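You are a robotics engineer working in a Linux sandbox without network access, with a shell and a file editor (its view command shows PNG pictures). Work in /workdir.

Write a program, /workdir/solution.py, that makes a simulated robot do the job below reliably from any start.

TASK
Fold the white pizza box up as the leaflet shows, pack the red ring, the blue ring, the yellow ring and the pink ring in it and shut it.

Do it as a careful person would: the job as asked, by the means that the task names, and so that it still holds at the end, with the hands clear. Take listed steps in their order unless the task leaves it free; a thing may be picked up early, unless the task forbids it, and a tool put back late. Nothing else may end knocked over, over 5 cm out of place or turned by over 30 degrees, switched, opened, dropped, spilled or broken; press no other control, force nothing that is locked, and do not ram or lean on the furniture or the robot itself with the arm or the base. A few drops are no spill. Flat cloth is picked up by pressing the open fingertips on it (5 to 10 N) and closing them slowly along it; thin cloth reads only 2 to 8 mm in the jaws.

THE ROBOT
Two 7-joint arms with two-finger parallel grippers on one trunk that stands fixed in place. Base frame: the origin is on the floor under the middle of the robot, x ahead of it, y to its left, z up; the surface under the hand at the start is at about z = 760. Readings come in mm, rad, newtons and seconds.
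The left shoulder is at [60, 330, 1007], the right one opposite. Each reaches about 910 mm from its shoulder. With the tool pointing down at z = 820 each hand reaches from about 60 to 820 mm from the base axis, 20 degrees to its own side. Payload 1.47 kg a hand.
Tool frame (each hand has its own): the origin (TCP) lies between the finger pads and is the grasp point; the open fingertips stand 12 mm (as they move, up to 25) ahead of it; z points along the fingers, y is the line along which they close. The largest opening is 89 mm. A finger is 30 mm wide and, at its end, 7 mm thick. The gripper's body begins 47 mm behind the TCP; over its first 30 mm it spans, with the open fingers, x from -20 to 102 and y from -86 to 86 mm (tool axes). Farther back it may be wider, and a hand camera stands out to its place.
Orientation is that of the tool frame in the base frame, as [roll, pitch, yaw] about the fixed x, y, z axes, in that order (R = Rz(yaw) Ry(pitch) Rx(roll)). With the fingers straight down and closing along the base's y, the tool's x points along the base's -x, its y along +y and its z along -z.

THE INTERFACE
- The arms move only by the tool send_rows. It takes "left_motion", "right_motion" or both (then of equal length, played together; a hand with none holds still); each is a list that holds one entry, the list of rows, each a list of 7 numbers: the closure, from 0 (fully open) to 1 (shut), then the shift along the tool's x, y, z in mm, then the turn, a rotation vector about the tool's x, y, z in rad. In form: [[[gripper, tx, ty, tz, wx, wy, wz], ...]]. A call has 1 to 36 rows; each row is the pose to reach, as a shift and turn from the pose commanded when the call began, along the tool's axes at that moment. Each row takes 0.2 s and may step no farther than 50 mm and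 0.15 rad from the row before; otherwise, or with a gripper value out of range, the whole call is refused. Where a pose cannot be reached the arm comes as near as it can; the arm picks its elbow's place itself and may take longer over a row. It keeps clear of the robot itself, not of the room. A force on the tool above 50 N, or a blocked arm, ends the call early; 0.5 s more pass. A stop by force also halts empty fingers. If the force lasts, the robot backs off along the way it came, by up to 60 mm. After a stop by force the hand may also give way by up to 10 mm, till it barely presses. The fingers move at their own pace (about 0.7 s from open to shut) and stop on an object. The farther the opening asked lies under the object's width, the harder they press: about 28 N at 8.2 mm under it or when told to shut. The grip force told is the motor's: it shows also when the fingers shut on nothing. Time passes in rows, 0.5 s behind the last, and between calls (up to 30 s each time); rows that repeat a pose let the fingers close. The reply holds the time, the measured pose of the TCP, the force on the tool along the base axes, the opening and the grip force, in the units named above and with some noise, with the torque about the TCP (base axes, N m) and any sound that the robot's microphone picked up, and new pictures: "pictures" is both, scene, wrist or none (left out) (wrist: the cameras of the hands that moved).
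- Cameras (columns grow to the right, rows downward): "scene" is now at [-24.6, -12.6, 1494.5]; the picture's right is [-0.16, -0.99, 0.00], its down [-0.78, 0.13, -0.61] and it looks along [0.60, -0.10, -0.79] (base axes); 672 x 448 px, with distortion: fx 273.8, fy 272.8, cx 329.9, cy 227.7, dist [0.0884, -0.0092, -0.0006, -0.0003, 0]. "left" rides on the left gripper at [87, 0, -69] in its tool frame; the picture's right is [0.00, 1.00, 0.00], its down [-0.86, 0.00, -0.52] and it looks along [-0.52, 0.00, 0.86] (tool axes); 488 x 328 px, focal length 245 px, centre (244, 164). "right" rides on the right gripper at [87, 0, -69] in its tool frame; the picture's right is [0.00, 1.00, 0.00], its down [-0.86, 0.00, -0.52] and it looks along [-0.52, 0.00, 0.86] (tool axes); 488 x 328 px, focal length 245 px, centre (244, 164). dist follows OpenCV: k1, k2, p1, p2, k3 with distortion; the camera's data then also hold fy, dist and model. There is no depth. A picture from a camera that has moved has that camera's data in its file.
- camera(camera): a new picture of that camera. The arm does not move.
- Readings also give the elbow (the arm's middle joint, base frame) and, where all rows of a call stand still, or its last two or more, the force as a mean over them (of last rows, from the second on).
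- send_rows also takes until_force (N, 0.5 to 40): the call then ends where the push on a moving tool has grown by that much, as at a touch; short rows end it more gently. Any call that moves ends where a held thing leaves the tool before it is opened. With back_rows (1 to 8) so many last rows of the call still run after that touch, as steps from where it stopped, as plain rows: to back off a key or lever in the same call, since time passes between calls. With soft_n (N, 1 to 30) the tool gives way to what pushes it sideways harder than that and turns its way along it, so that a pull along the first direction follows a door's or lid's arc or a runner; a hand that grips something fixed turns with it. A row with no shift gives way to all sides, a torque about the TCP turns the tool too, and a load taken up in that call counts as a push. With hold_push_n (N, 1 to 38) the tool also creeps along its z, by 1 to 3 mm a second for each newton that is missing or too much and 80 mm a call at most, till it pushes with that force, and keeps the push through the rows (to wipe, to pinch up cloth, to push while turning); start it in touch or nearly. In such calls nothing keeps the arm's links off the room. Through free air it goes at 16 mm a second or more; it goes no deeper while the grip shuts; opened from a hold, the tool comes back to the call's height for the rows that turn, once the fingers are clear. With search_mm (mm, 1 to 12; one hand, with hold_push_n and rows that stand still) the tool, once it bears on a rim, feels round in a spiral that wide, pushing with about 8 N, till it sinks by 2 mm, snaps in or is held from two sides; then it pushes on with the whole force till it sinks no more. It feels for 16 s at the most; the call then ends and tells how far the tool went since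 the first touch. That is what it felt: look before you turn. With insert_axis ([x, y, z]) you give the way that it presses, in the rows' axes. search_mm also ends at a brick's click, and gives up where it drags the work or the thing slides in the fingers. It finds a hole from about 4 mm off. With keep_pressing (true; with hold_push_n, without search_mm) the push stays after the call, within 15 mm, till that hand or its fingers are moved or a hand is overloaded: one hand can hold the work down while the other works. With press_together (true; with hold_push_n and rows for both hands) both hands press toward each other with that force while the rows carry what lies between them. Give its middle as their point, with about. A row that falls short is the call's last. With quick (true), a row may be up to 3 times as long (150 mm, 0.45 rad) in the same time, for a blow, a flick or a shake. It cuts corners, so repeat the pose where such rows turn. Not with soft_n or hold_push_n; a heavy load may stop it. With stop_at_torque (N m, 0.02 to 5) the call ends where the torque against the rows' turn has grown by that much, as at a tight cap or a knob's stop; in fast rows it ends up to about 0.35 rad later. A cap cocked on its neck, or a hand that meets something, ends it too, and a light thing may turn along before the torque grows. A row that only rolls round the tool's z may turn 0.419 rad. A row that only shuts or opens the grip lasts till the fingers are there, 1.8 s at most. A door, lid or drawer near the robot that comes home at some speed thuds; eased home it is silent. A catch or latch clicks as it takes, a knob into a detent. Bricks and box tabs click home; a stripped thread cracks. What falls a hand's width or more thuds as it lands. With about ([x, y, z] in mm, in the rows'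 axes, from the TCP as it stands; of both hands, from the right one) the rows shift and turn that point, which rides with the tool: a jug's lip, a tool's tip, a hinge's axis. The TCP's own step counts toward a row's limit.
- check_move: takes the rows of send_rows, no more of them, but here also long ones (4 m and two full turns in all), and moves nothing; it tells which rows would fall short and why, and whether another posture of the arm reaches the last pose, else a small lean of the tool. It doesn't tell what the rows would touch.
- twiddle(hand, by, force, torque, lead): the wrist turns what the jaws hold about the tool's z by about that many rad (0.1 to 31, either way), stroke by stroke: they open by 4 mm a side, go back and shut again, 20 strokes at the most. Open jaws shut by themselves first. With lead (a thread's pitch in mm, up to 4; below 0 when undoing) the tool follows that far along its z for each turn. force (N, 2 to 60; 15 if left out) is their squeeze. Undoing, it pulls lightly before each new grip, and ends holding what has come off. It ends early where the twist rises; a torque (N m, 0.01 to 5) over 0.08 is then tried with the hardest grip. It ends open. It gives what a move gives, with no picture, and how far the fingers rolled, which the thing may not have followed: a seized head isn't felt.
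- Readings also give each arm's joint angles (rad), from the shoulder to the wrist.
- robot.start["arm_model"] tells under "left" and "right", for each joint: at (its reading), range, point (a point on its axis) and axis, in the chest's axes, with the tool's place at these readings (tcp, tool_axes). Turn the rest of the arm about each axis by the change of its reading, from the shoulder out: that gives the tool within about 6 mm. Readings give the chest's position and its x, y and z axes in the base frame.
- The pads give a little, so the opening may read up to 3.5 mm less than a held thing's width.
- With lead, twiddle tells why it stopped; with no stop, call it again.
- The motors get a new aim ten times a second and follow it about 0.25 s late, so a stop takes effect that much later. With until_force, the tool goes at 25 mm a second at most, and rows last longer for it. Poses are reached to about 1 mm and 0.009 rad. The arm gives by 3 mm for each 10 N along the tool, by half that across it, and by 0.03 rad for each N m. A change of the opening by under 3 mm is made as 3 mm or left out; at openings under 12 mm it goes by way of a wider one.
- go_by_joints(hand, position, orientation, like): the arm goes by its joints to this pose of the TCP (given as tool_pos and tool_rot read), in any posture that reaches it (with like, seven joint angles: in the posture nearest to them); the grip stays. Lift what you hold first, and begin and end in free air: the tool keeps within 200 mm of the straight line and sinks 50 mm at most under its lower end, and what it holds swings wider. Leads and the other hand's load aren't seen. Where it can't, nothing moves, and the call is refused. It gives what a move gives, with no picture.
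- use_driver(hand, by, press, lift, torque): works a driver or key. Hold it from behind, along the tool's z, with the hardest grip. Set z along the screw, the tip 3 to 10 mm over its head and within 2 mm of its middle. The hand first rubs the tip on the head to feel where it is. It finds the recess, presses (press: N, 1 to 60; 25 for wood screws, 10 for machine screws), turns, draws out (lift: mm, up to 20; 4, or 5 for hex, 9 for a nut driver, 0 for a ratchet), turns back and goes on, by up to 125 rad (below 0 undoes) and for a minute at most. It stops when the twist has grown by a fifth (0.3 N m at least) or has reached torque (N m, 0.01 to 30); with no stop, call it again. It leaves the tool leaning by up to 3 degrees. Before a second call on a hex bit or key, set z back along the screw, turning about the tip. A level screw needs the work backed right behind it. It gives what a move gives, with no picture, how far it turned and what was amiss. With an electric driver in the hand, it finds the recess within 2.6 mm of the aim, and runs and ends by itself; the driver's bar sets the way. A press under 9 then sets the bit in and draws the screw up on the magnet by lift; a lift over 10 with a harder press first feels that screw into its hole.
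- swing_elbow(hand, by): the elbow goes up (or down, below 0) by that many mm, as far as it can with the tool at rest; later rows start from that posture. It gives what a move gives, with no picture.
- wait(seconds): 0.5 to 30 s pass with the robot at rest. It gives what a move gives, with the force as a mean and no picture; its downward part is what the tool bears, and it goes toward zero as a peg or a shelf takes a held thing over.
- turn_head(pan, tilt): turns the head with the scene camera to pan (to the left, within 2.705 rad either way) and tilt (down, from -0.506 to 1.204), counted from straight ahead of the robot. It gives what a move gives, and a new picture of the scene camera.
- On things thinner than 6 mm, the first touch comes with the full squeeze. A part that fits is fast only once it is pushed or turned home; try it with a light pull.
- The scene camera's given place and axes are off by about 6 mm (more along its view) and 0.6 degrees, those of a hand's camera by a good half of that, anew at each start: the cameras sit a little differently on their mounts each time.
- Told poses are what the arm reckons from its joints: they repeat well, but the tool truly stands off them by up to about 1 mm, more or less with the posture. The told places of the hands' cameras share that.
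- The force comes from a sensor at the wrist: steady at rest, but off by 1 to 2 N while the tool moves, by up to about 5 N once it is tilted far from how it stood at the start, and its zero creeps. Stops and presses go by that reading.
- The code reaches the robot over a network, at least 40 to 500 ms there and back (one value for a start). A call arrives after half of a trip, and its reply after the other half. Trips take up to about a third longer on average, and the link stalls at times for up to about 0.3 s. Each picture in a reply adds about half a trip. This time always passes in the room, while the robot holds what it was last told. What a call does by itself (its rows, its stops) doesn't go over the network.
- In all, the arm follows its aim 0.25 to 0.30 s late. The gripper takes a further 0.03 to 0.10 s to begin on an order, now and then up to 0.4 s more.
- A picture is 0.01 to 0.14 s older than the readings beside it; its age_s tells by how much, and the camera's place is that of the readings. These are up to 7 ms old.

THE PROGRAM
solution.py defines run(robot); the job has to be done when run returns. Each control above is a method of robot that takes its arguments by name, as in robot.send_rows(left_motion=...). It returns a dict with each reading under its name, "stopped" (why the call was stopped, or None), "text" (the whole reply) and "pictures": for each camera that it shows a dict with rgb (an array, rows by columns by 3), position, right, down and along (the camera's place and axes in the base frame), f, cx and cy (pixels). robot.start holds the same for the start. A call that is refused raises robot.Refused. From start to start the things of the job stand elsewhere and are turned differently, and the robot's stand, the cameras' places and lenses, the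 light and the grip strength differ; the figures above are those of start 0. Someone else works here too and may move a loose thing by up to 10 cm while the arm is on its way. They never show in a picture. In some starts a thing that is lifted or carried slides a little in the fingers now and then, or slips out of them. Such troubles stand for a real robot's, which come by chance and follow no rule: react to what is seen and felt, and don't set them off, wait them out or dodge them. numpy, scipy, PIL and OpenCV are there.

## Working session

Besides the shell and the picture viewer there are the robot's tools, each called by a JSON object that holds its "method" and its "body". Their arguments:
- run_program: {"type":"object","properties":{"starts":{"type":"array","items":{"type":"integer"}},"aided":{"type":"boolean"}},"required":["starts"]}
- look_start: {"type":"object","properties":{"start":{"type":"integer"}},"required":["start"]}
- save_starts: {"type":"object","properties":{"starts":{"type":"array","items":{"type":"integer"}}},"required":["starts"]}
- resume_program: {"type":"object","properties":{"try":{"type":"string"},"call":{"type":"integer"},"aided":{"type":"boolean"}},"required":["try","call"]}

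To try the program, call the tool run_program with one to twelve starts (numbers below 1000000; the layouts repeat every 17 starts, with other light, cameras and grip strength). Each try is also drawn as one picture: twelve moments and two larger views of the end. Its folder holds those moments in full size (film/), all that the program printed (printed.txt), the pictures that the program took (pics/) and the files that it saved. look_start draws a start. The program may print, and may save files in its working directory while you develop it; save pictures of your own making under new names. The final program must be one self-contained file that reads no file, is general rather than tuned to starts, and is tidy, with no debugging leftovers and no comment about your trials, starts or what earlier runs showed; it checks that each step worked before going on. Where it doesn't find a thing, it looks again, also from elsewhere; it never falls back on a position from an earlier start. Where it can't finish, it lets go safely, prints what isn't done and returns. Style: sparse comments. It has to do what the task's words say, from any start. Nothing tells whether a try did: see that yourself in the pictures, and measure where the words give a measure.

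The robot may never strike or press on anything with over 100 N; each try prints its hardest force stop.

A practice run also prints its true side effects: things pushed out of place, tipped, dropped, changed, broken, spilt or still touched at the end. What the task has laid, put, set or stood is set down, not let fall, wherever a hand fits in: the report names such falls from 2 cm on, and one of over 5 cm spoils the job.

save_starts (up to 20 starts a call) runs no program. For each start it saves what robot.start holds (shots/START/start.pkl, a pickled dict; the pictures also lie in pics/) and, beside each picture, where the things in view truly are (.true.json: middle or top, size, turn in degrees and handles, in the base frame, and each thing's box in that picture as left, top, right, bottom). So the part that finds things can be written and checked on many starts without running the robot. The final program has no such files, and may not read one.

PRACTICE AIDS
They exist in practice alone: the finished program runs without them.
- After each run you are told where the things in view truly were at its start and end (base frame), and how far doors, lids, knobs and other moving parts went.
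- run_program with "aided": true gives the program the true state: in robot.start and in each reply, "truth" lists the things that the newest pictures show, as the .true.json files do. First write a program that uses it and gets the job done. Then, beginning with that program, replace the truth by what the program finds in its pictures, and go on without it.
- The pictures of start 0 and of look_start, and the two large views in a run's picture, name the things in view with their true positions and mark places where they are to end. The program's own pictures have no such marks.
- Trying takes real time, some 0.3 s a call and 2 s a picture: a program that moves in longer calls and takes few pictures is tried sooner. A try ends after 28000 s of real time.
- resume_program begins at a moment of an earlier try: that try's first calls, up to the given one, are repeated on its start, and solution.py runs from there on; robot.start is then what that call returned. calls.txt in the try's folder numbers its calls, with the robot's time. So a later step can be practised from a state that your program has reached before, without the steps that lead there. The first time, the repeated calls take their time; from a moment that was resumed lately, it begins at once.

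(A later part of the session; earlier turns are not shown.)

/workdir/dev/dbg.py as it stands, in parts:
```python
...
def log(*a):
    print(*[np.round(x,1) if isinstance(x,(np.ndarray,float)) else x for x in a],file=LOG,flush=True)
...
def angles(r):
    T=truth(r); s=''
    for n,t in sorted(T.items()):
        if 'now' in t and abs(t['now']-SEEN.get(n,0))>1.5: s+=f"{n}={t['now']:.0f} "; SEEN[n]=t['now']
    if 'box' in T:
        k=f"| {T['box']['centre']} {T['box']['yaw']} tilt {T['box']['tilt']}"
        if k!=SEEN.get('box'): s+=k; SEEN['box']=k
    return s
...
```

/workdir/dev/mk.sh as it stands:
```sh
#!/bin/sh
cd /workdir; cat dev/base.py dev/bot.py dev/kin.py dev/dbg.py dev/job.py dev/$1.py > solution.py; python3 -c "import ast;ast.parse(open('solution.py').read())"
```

```bash
mkdir -p /workdir/src && cd /workdir/src && cat > p1.py <<'E'
"""Folds the pizza box, packs the four rings in it and shuts it.

Lengths are in mm and angles in degrees, unless they go to the robot. The box frame has its origin
on the table under the middle of the box's floor, u away from the robot, v toward the lid and w up.
"""
import re

import cv2
import numpy as np
from scipy import ndimage
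from scipy.optimize import least_squares
from scipy.spatial.transform import Rotation as Rot

TABLE = 760.
CARD = 2.6
UP = np.array([0, 0, 1.])


class Trouble(Exception):
    """A step did not go as it should."""


def unit(v):
    return np.asarray(v, float) / np.linalg.norm(v)


def turn(axis, angle):
    return Rot.from_euler(axis, angle, degrees=True).as_matrix()


def sin_cos(angle):
    return np.sin(np.radians(angle)), np.cos(np.radians(angle))


def azimuth(v):
    return np.degrees(np.arctan2(v[1], v[0]))


def steps(start, end, step):
    return np.linspace(start, end, int(np.ceil(abs(end - start) / step)) + 1)[1:]


# ---- The box ----

def blank_panels():
    """name: (parent, point on its crease, way from the crease, outline on the flat blank)."""
    def mirrored(*half):
        return [*half, *[(-u, v) for u, v in half[::-1]]]
    inner = mirrored((73, -132), (70.5, -177.5), (58, -177.5), (58, -180.4), (25, -180.4), (25, -177.5))
    panels = {
        'floor': (None, None, None, mirrored((76.5, -76.5), (76.5, 76.5))),
        'front wall': ('floor', (0, -76.5), (0, -1), mirrored((76.5, -76.5), (76.5, -124.5))),
        'ridge': ('front wall', (0, -124.5), (0, -1), mirrored((74, -124.5), (74, -132))),
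        'inner wall': ('ridge', (0, -132), (0, -1), inner),
        'back wall': ('floor', (0, 76.5), (0, 1), mirrored((76.5, 76.5), (76.5, 124))),
        'lid': ('back wall', (0, 124), (0, 1), mirrored((72.5, 124), (72.5, 266))),
        'tuck': ('lid', (0, 267), (0, 1), mirrored((66.6, 266), (55, 304.8)))}
    wall = [(76.5, -73.3), (124, -73.3), (124, 73.3), (76.5, 73.3)]
    wing = [(72.5, 131), (83, 133), (95, 144), (104.3, 158.5), (111.4, 174), (111.4, 244), (72.5, 258.6)]
    for su, side in ((-1, 'near'), (1, 'far')):
        panels[f'{side} wall'] = ('floor', (su * 76.5, 0), (su, 0), [(su * u, v) for u, v in wall])
        panels[f'{side} wing'] = ('lid', (su * 71, 0), (su, 0), [(su * u, v) for u, v in wing])
        for sv, end, tip in ((-1, 'front', 133.4), (1, 'back', 127.4)):
            ear = [(79.5, 73.3), (122, 73.3), (122, tip - 21), (112, tip), (79.5, tip)]
            panels[f'{side} {end} ear'] = (f'{side} wall', (0, sv * 73.3), (0, sv), [(su * u, sv * v) for u, v in ear])
    return panels


PANELS = blank_panels()


def fold(name, points, angles):
    """Takes points of a flat panel (u, v, height over the card's middle) to the box frame, creased by `angles`."""
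    P = np.array(points, float)
    while PANELS[name][0]:
        parent, at, out, _ = PANELS[name]
        crease = Rot.from_rotvec(np.cross([*out, 0], UP) * np.radians(angles.get(name, 0)))
        P, name = crease.apply(P - [*at, 0]) + [*at, 0], parent
    return P + UP * CARD / 2


def to_base(P, box):
    """`box` is the box frame's x, y and yaw."""
    return np.asarray(P, float) @ turn('z', box[2]).T + [box[0], box[1], TABLE]


def to_box(P, box):
    return (np.asarray(P, float) - [box[0], box[1], TABLE]) @ turn('z', box[2])

E
cat > p2.py <<'E'

# ---- Seeing ----

RING_TINTS = {'red': (3, 11, 0.42, 1), 'blue': (215, 22, 0.25, 1), 'yellow': (49, 12, 0.4, 1), 'pink': (-6, 20, 0.12, 0.4)}
RING_TOPS = (TABLE + 28, TABLE + 17)


def project(pic, P):
    q = (np.asarray(P, float) - pic['position']) @ np.array([pic['right'], pic['down'], pic['along']]).T
    x, y = (q[..., i] / np.maximum(q[..., 2], 1) for i in (0, 1))
    if pic.get('dist') is not None:
        k1, k2, p1, p2, k3 = pic['dist']
        r2 = np.minimum(x * x + y * y, 4)
        s = 1 + r2 * (k1 + r2 * (k2 + r2 * k3))
        x, y = x * s + 2 * p1 * x * y + p2 * (r2 + 2 * x * x), y * s + p1 * (r2 + 2 * y * y) + 2 * p2 * x * y
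    return np.stack([pic['cx'] + pic['f'] * x, pic['cy'] + pic.get('fy', pic['f']) * y], -1)


def sample(image, pixels):
    return ndimage.map_coordinates(image, [pixels[..., 1], pixels[..., 0]], order=1, cval=np.nan)


def remounted(pic, error):
    """The picture with its camera moved by `error`: mm along, then degrees about, the camera's own axes."""
    A = np.array([pic['right'], pic['down'], pic['along']], float)
    B = Rot.from_rotvec(error[3:], degrees=True).as_matrix().T @ A
    return {**pic, 'position': pic['position'] + error[:3] @ A, 'right': B[0], 'down': B[1], 'along': B[2]}


class View:
    """One picture. The card is told from the cloth by its being less green, which shadows don't change."""

    def __init__(self, camera, pic, blockers=()):
        self.camera, self.pic, self.blockers = camera, pic, blockers
        self.rgb = cv2.GaussianBlur(np.asarray(pic['rgb'], np.float32), (0, 0), 0.8)
        self.light = self.rgb.mean(2)
        self.green = (self.rgb[..., 1] - self.rgb[..., 0]) / (self.rgb[..., 1] + self.rgb[..., 0] + 40)
        dark = (self.light < 0.3 * np.percentile(self.light, 75)).astype(np.uint8)
        fingers = cv2.dilate(cv2.morphologyEx(dark, cv2.MORPH_OPEN, np.ones((7, 7))), np.ones((7, 7))) > 0
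        self.green[fingers] = self.light[fingers] = np.nan

    def unhidden(self, P):
        eye = np.asarray(self.pic['position'])
        d = P - eye
        free = d @ self.pic['along'] > 30
        for centre, radius in self.blockers:
            t = np.clip(d @ (centre - eye) / np.sum(d * d, 1), 0, 1)
            free &= np.linalg.norm(eye + t[:, None] * d - centre, axis=1) > radius
        return free

    def outline(self, box, angles, panels):
        """Box-frame points of these panels on the box's silhouette, and the way out of it on the table."""
        eye = to_box(self.pic['position'], box)
        shadow = np.zeros((1600, 1600), np.uint8)

        def cast(P):
            return eye[:2] + (P[:, :2] - eye[:2]) * (eye[2] / np.maximum(eye[2] - P[:, 2], 15))[:, None]

        def inside(q):
            return shadow[tuple(np.clip(np.round(q + 800).astype(int), 0, 1599).T[::-1])] > 0

        for name, (*_, corners) in PANELS.items():
            for w in (-CARD / 2, CARD / 2):
                polygon = cast(fold(name, [(*c, w) for c in corners], angles))
                cv2.fillPoly(shadow, [np.round(polygon + 800).astype(np.int32)], 1)
        points, ways = [np.zeros((0, 3))], [np.zeros((0, 3))]
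        for name in panels:
            corners = np.array(PANELS[name][3])
            for a, b in zip(corners, np.roll(corners, -1, 0)):
                n = int(np.linalg.norm(b - a) / 6)
                if n < 2:
                    continue
                flat = a + (b - a) * ((np.arange(n) + 0.5) / n)[:, None]
                low, high = (fold(name, np.c_[flat, np.full(n, w)], angles) for w in (-CARD / 2, CARD / 2))
                q = cast(low)
                if np.linalg.norm(q[-1] - q[0]) < 3 * n:
                    continue
                normal = unit((q[-1] - q[0])[::-1] * [1, -1])
                for out in (normal, -normal):
                    P = high if (cast(high) - q)[0] @ out > 0 else low
                    edge = ~inside(cast(P) + 2.5 * out) & ~inside(cast(P) + 7 * out) & inside(cast(P) - 4 * out)
                    points.append(P[edge])
                    ways.append(np.tile([*out, 0], (edge.sum(), 1)))
        return np.vstack(points), np.vstack(ways)

    def search(self, box, angles, panels, span, swing):
        """The best place for the box on a coarse grid around `box`."""
        P, out = (x[::2] for x in self.outline(box, angles, panels))
        grid = np.arange(-span, span + 1, 4.)
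        shifts = np.array([(x, y, 0) for x in grid for y in grid])[:, None]
        best = 0, box
        for yaw in box[2] + np.arange(-swing, swing + 0.1, 1.5):
            inner, outer = (sample(self.green, project(self.pic, to_base(P + k * out, [*box[:2], yaw]) + shifts))
                            for k in (-4, 4))
            score = np.nansum(np.clip(outer - inner, -0.02, 0.025) * (inner > -0.06), 1)
            if score.max() > best[0]:
                best = score.max(), np.array([*(box[:2] + shifts[score.argmax(), 0, :2]), yaw])
        return best[1]

    def match(self, pic, box, angles, panels, reach):
        """Outline points, their normals in the picture, the edges found along those, and how many were in sight."""
        P, out = self.outline(box, angles, panels)
        at = project(pic, to_base(P, box))
        along = project(pic, to_base(P + np.cross(out, UP), box)) - at
        along /= np.linalg.norm(along, axis=1)[:, None]
        normal = along[:, ::-1] * [1, -1]
        normal *= np.sign(np.sum(normal * (project(pic, to_base(P + out, box)) - at), 1))[:, None]
        s = np.arange(-reach - 2, reach + 2.1, 0.5)
        line = at[:, None] + s[:, None] * normal[:, None]
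        profile = np.mean([sample(self.green, line + k * along[:, None]) for k in (-1.5, 0, 1.5)], 0)
        seen = ~np.isnan(profile).any(1) & self.unhidden(to_base(P, box))
        step = np.nan_to_num(profile[:, 6:] - profile[:, :-6])
        k = step[:, 1:-1].argmax(1) + 1
        a, b, c = (step[np.arange(len(k)), k + i] for i in (-1, 0, 1))
        found = seen & (b > 0.008) & (b >= a) & (b >= c)
        offset = s[k + 3] + 0.25 * (a - c) / np.minimum(a - 2 * b + c, -1e-9)
        return P[found], normal[found], (at + offset[:, None] * normal)[found], seen.sum()

    def ring(self, colour, around, span):
        """The middle of the ring's top face, within `span` of `around`; None if it isn't seen."""
        hue, width, least, most = RING_TINTS[colour]
        h, s, v = cv2.split(cv2.cvtColor(self.rgb, cv2.COLOR_RGB2HSV))
        tone = (np.abs((h - hue + 180) % 360 - 180) < width) * (s > least) * (s < most) * v / np.percentile(v, 75)
        r = np.hypot(*np.mgrid[-19:20, -19:20]) * 1.5
        face, hole, ground = (r > 15) & (r < 19.5), r < 8, (r > 23) & (r < 28)
        kernel = face / face.sum() - 0.5 * hole / hole.sum() - 0.5 * ground / ground.sum()
        grid = np.stack(np.mgrid[-span - 30:span + 30:1.5, -span - 30:span + 30:1.5], -1) + around[:2]
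        best = 0.3, None
        for top in RING_TOPS:
            P = np.dstack([grid, np.full(grid.shape[:2], top)])
            score = cv2.filter2D(np.nan_to_num(sample(tone, project(self.pic, P))), -1, kernel, borderType=cv2.BORDER_CONSTANT)
            if score.max() > best[0]:
                best = score.max(), P[np.unravel_index(score.argmax(), score.shape)]
        INFO['ring'] = best[0]  #D
        return best[1]


def fit(views, box, angles, panels, calibrate=False):
    """Fits the box's place to the views and, if asked, each camera's mounting error too.

    Returns the place, the errors by camera and whether every view bears the place out."""
    cameras = sorted({v.camera for v in views}) if calibrate else []
    x = np.r_[box, np.zeros(6 * len(cameras))]
    prior, spread = x.copy(), np.r_[6, 6, 3, np.tile([2.5] * 3 + [0.3] * 3, len(cameras))]

    def errors(x):
        return {c: x[3 + 6 * i:9 + 6 * i] for i, c in enumerate(cameras)}

    def picture(view, x):
        return remounted(view.pic, errors(x)[view.camera]) if calibrate else view.pic

    def misses(x):
        return [np.sum((project(picture(v, x), to_base(P, x[:3])) - at) * n, 1) for v, (P, n, at, _) in zip(views, matches)]

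    for reach in (9, 5, 3, 3):
        matches = [v.match(picture(v, x), x[:3], angles, panels, reach) for v in views]
        result = least_squares(lambda x: np.concatenate([*misses(x), (x - prior) / spread]), x, loss='soft_l1', f_scale=reach / 6)
        x = result.x
    sigma = np.sqrt(np.diag(np.linalg.inv(result.jac.T @ result.jac)))
    borne_out = all((np.abs(e) < 1.5).sum() >= max(20, 0.55 * m[3]) for e, m in zip(misses(x), matches))
    INFO.update(hits=[int((np.abs(e) < 1.5).sum()) for e in misses(x)], seen=[int(m[3]) for m in matches], sigma=sigma[:3], matches=matches)  #D
    return x[:3], errors(x), borne_out and sigma[:2].max() < 1.5

E
cat > p3.py <<'E'

# ---- The arms ----

SIDE = {'left': 1., 'right': -1.}
JOINT_POINTS = np.array([[0, 0, 0], [0, 0, 0], [0, 0, 293], [52.5, 0, 293], [-25, 0, 635.5], [-25, 0, 635.5], [-101, 0, 732.5]])
JOINT_LOW = np.array([-3.054, -2.024, -3.054, -0.052, -3.054, -1.658, -3.054])
JOINT_HIGH = np.array([3.054, 2.059, 3.054, 3.159, 3.054, 3.106, 3.054])
TIP = np.array([0, 0, 24.8])


def shoulder(hand):
    return np.array([60, 330 * SIDE[hand], 1007])


def forward(hand, q):
    """The tool's place and axes at these joint angles, and each joint's point and axis."""
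    R, t = np.eye(3), shoulder(hand)
    points, axes = [], []
    for i, point in enumerate(JOINT_POINTS):
        axis = np.array([0, 1, 0] if i % 2 else [0, 0, -SIDE[hand]])
        points.append(R @ point + t)
        axes.append(R @ axis)
        R = R @ cv2.Rodrigues(axis * float(q[i]))[0]
        t = points[-1] - R @ point
    return R @ [-101, 0, 882.3] + t, R * [-1, -1, 1], np.array(points), np.array(axes)


def inverse(hand, p, R, q):
    for _ in range(30):
        p_now, R_now, points, axes = forward(hand, q)
        error = np.r_[(p - p_now) / 300, Rot.from_matrix(R @ R_now.T).as_rotvec()]
        if np.abs(error).max() < 1e-4:
            return q
        J = np.vstack([np.cross(axes, p_now - points).T / 300, axes.T])
        dq = J.T @ np.linalg.solve(J @ J.T + 1e-3 * np.eye(6), error)
        q = np.clip(q + dq * min(1, 0.5 / np.abs(dq).max()), JOINT_LOW, JOINT_HIGH)
    return None


def postures(hand, p, R):
    """Joint angles for a pose, best first: off the limits, the elbow high and the right one clear of the wall."""
    def cost(q):
        _, _, points, axes = forward(hand, q)
        margin = np.minimum(q - JOINT_LOW, JOINT_HIGH - q)
        outward = -points[3][1] + max(0, 70 * axes[3][1]) if hand == 'right' else 0
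        return (10 * np.sum(np.maximum(0, 0.6 - margin) ** 2) + 0.3 * q[2] ** 2 + 0.1 * q[4] ** 2
                + (max(0, outward - 350) / 30) ** 2 + (max(0, 1100 - points[3][2]) / 50) ** 2)
    bearing = -SIDE[hand] * np.radians(azimuth(p - shoulder(hand)))
    found = [inverse(hand, p, R, np.array([bearing - swivel, 0.4, swivel, 1.5, 0, 1.2, roll]))
             for swivel in (-0.8, -0.4, 0, 0.4, 0.8) for roll in (-2, 0, 2)]
    return sorted((q for q in found if q is not None), key=cost)


def tool(phi, lean=0, toward=0):
    """Fingers down, the camera toward azimuth `phi`, the hand leaning toward azimuth `toward`."""
    return turn('z', toward) @ turn('y', lean) @ turn('z', phi - toward) @ np.diag([1., -1, -1])


def grip_for(opening):
    return 1 - opening / 88.7


def tip_reach(grip):
    return np.interp(grip, [0, .1, .2, .3, .4, .5, .6, .7, .9, 1], [12.8, 16, 18.8, 21, 22.5, 23.9, 24.7, 25.5, 25.5, 24.8])


def pad(R, grip, side):
    """Tool-frame place of the tip of the pad on the finger that lies toward `side`."""
    return np.array([0, np.sign(R[:, 1] @ side) * 44.35 * (1 - grip), tip_reach(grip)])


class Arms:
    """Turns poses (place, axes, grip) in the base frame into rows, and keeps what was last commanded."""

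    def __init__(self, robot):
        self.robot, self.last, self.clicks = robot, dict(robot.start), 0
        self.aim = {h: (self.place(h), self.axes(h), float(np.clip(grip_for(self.opening(h)), 0, 1))) for h in SIDE}

    def call(self, name, **args):
        reply = getattr(self.robot, name)(**args)
        self.last.update(reply)
        self.clicks += sum(line.count('click') for line in reply['text'].splitlines() if line.startswith('heard'))
        return reply

    def place(self, hand):
        return np.array(self.last[hand + '_tool_pos'], float)

    def axes(self, hand):
        return Rot.from_euler('xyz', self.last[hand + '_tool_rot']).as_matrix()

    def force(self, hand):
        return np.array(self.last[hand + '_contact_force'], float)

    def opening(self, hand):
        return self.last[hand + '_opening']

    def bulk(self, hand):
        """Spheres that cover the arm from the fingers to the elbow."""
        p, R = self.place(hand), self.axes(hand)
        points = forward(hand, self.last[hand + '_joint angles'])[2]
        spheres = [(p + R @ at, r) for at, r in (([0, 0, 0], 30), ([0, 0, -55], 55), ([70, 0, -85], 55), ([0, 0, -120], 60))]
        return spheres + [(c, 70) for a, b in ((6, 5), (5, 3)) for c in np.linspace(points[a], points[b], 6)]

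    def sync(self, hand):
        self.aim[hand] = self.place(hand), self.axes(hand), self.aim[hand][2]

    def astray(self, hand):
        return np.linalg.norm(self.place(hand) - self.aim[hand][0]) > 2.5 + np.linalg.norm(self.force(hand))

    def track(self, hand, poses, mm=40, rad=0.14):
        """One pose for each row on the way through `poses`, whose parts may be None to stay as they are."""
        rows, now = [], self.aim[hand]
        for pose in poses:
            p, R, grip = (old if new is None else new for old, new in zip(now, pose))
            w = Rot.from_matrix(now[1].T @ R).as_rotvec()
            n = max(1, int(np.ceil(max(np.linalg.norm(p - now[0]) / mm, np.linalg.norm(w) / rad))))
            rows += [(now[0] + (p - now[0]) * t, now[1] @ Rot.from_rotvec(w * t).as_matrix(), grip) for t in np.arange(1, n + 1) / n]
            now = p, R, grip
        return rows

    def play(self, tracks, carrying=False, **options):
        """Plays the hands' tracks together. Returns whether a touch, if one was asked for, ended them."""
        n = max(map(len, tracks.values()))
        tracks = {h: t + t[-1:] * (n - len(t)) for h, t in tracks.items()}
        motion = {}
        for h, track in tracks.items():
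            p0, R0, _ = self.aim[h]
            rows = np.array([[g, *R0.T @ (p - p0), *Rot.from_matrix(R0.T @ R).as_rotvec()] for p, R, g in track[:36]])
            motion[h] = rows[np.maximum.accumulate(np.linalg.norm(rows[:, 4:], axis=1)) < 2.8]
        done = min(map(len, motion.values()))
        reply = self.call('send_rows', **{h + '_motion': [rows[:done].tolist()] for h, rows in motion.items()}, **options)
        self.aim.update({h: track[done - 1] for h, track in tracks.items()})
        if reply['stopped']:
            for h in tracks:
                self.sync(h)
            # Card that leaves the fingers ends a call too; only a carried ring must not.
            row = re.search(r'stopped in row (\d+).*left the tool', reply['text'])
            if row and not carrying:
                rest = {h: t[min(max(1, int(row[1]) - 1), n - 1):] for h, t in tracks.items()}
                return self.play({h: self.track(h, t, 49, 0.149) for h, t in rest.items()}, **options)
            if row or 'until_force' not in options:
                raise Trouble(f'the arm was stopped: {reply["stopped"]}')
            return True
        for h in tracks:
            if 'hold_push_n' not in options and self.astray(h):
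                self.call('wait', seconds=0.5)
                if self.astray(h):
                    log('ASTRAY', h, self.place(h) - self.aim[h][0], self.force(h))  #D
                    self.sync(h)
        if done < n:
            return self.play({h: self.track(h, t[done:], 49, 0.149) for h, t in tracks.items()}, carrying, **options)
        return False

    def move(self, hand, poses, mm=40, **options):
        return self.play({hand: self.track(hand, poses, mm)}, **options)

    def move_both(self, left, right):
        self.play({'left': self.track('left', left), 'right': self.track('right', right)})

    def jump(self, hand, pose):
        """Goes by the joints into a good posture for the pose, or by rows if that is refused."""
        p, R, _ = pose
        for q in postures(hand, p, R)[:3]:
            try:
                self.call('go_by_joints', hand=hand, position=p.tolist(), like=q.tolist(),
                          orientation=Rot.from_matrix(R).as_euler('xyz').tolist())
            except self.robot.Refused:
                log('REFUSED', hand)  #D
                continue
            self.sync(hand)
            break
        self.move(hand, [pose])

E
cd /workdir && python3 - <<'E'
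G={}; exec(open('dev/base.py').read()+open('dev/bot.py').read()+open('dev/kin.py').read()+open('dev/job.py').read(),G)
N={}; exec(open('src/p1.py').read()+open('src/p2.py').read()+open('src/p3.py').read(),N)
import numpy as np,time
print(np.abs(G['tool'](40,25,150)-N['tool'](40,25,150)).max())
q=np.array([.5,.3,.2,2.,0.3,.8,.4])
for h in ('left','right'):
    print([float(np.abs(a-b).max()) for a,b in zip(G['fk'](h,q),N['forward'](h,q))])
    t=time.time(); print(G['posture'](h,np.array([500,-100,900.]),G['tool'](0,25,180)),N['postures'](h,np.array([500,-100,900.]),G['tool'](0,25,180))[0],time.time()-t)
E
cat runs/024_start2/log.txt | grep -n "note\|stopped" | head; grep -h "stopped\|note" runs/02[2-7]*/log.txt | cut -c1-250 | sort | uniq -c | head -20
```

```text
2.220446049250313e-16
[1.1368683772161603e-13, 0.0, 1.1368683772161603e-13, 0.0]
[ 0.99525427  0.37989941 -0.15787303  1.855566   -0.44164307  0.66486189
  1.17346879] [ 0.99525427  0.37989941 -0.15787303  1.855566   -0.44164307  0.66486189
  1.17346879] 0.04503226280212402
[1.1368683772161603e-13, 0.0, 1.1368683772161603e-13, 0.0]
[ 0.45923375 -0.01317358  0.05552924  2.39646809 -0.52718384  0.42492282
  0.96162716] [ 0.45923375 -0.01317358  0.05552924  2.39646809 -0.52718384  0.42492282
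  0.96162716] 0.04085278511047363
32:   note ['stopped in row 5 (left hand): the held thing left the tool; the commanded pose is now the measured one']
42:   note ['stopped in row 6 (left hand): the held thing left the tool; the commanded pose is now the measured one']
52:   note ['stopped in row 3 (left hand): the held thing left the tool; the commanded pose is now the measured one']
      2    note ['stopped in row 3 (left hand): the held thing left the tool; the commanded pose is now the measured one']
      1    note ['stopped in row 5 (left hand): the held thing left the tool; the commanded pose is now the measured one']
      1    note ['stopped in row 6 (left hand): the held thing left the tool; the commanded pose is now the measured one']
      1    stopped: stopped in row 3 (left hand): the held thing left the tool; the commanded pose is now the measured one
      1    stopped: stopped in row 5 (left hand): the force on the tool changed by as much as was asked; the commanded pose now lies on the row's line, as far along as the tool got
      1    stopped: stopped in row 5 (right hand): the force on the tool changed by as much as was asked; the commanded pose now lies on the row's line, as far along as the tool got
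      1    stopped: stopped in row 6 (right hand): the force on the tool changed by as much as was asked; the commanded pose now lies on the row's line, as far along as the tool got
```

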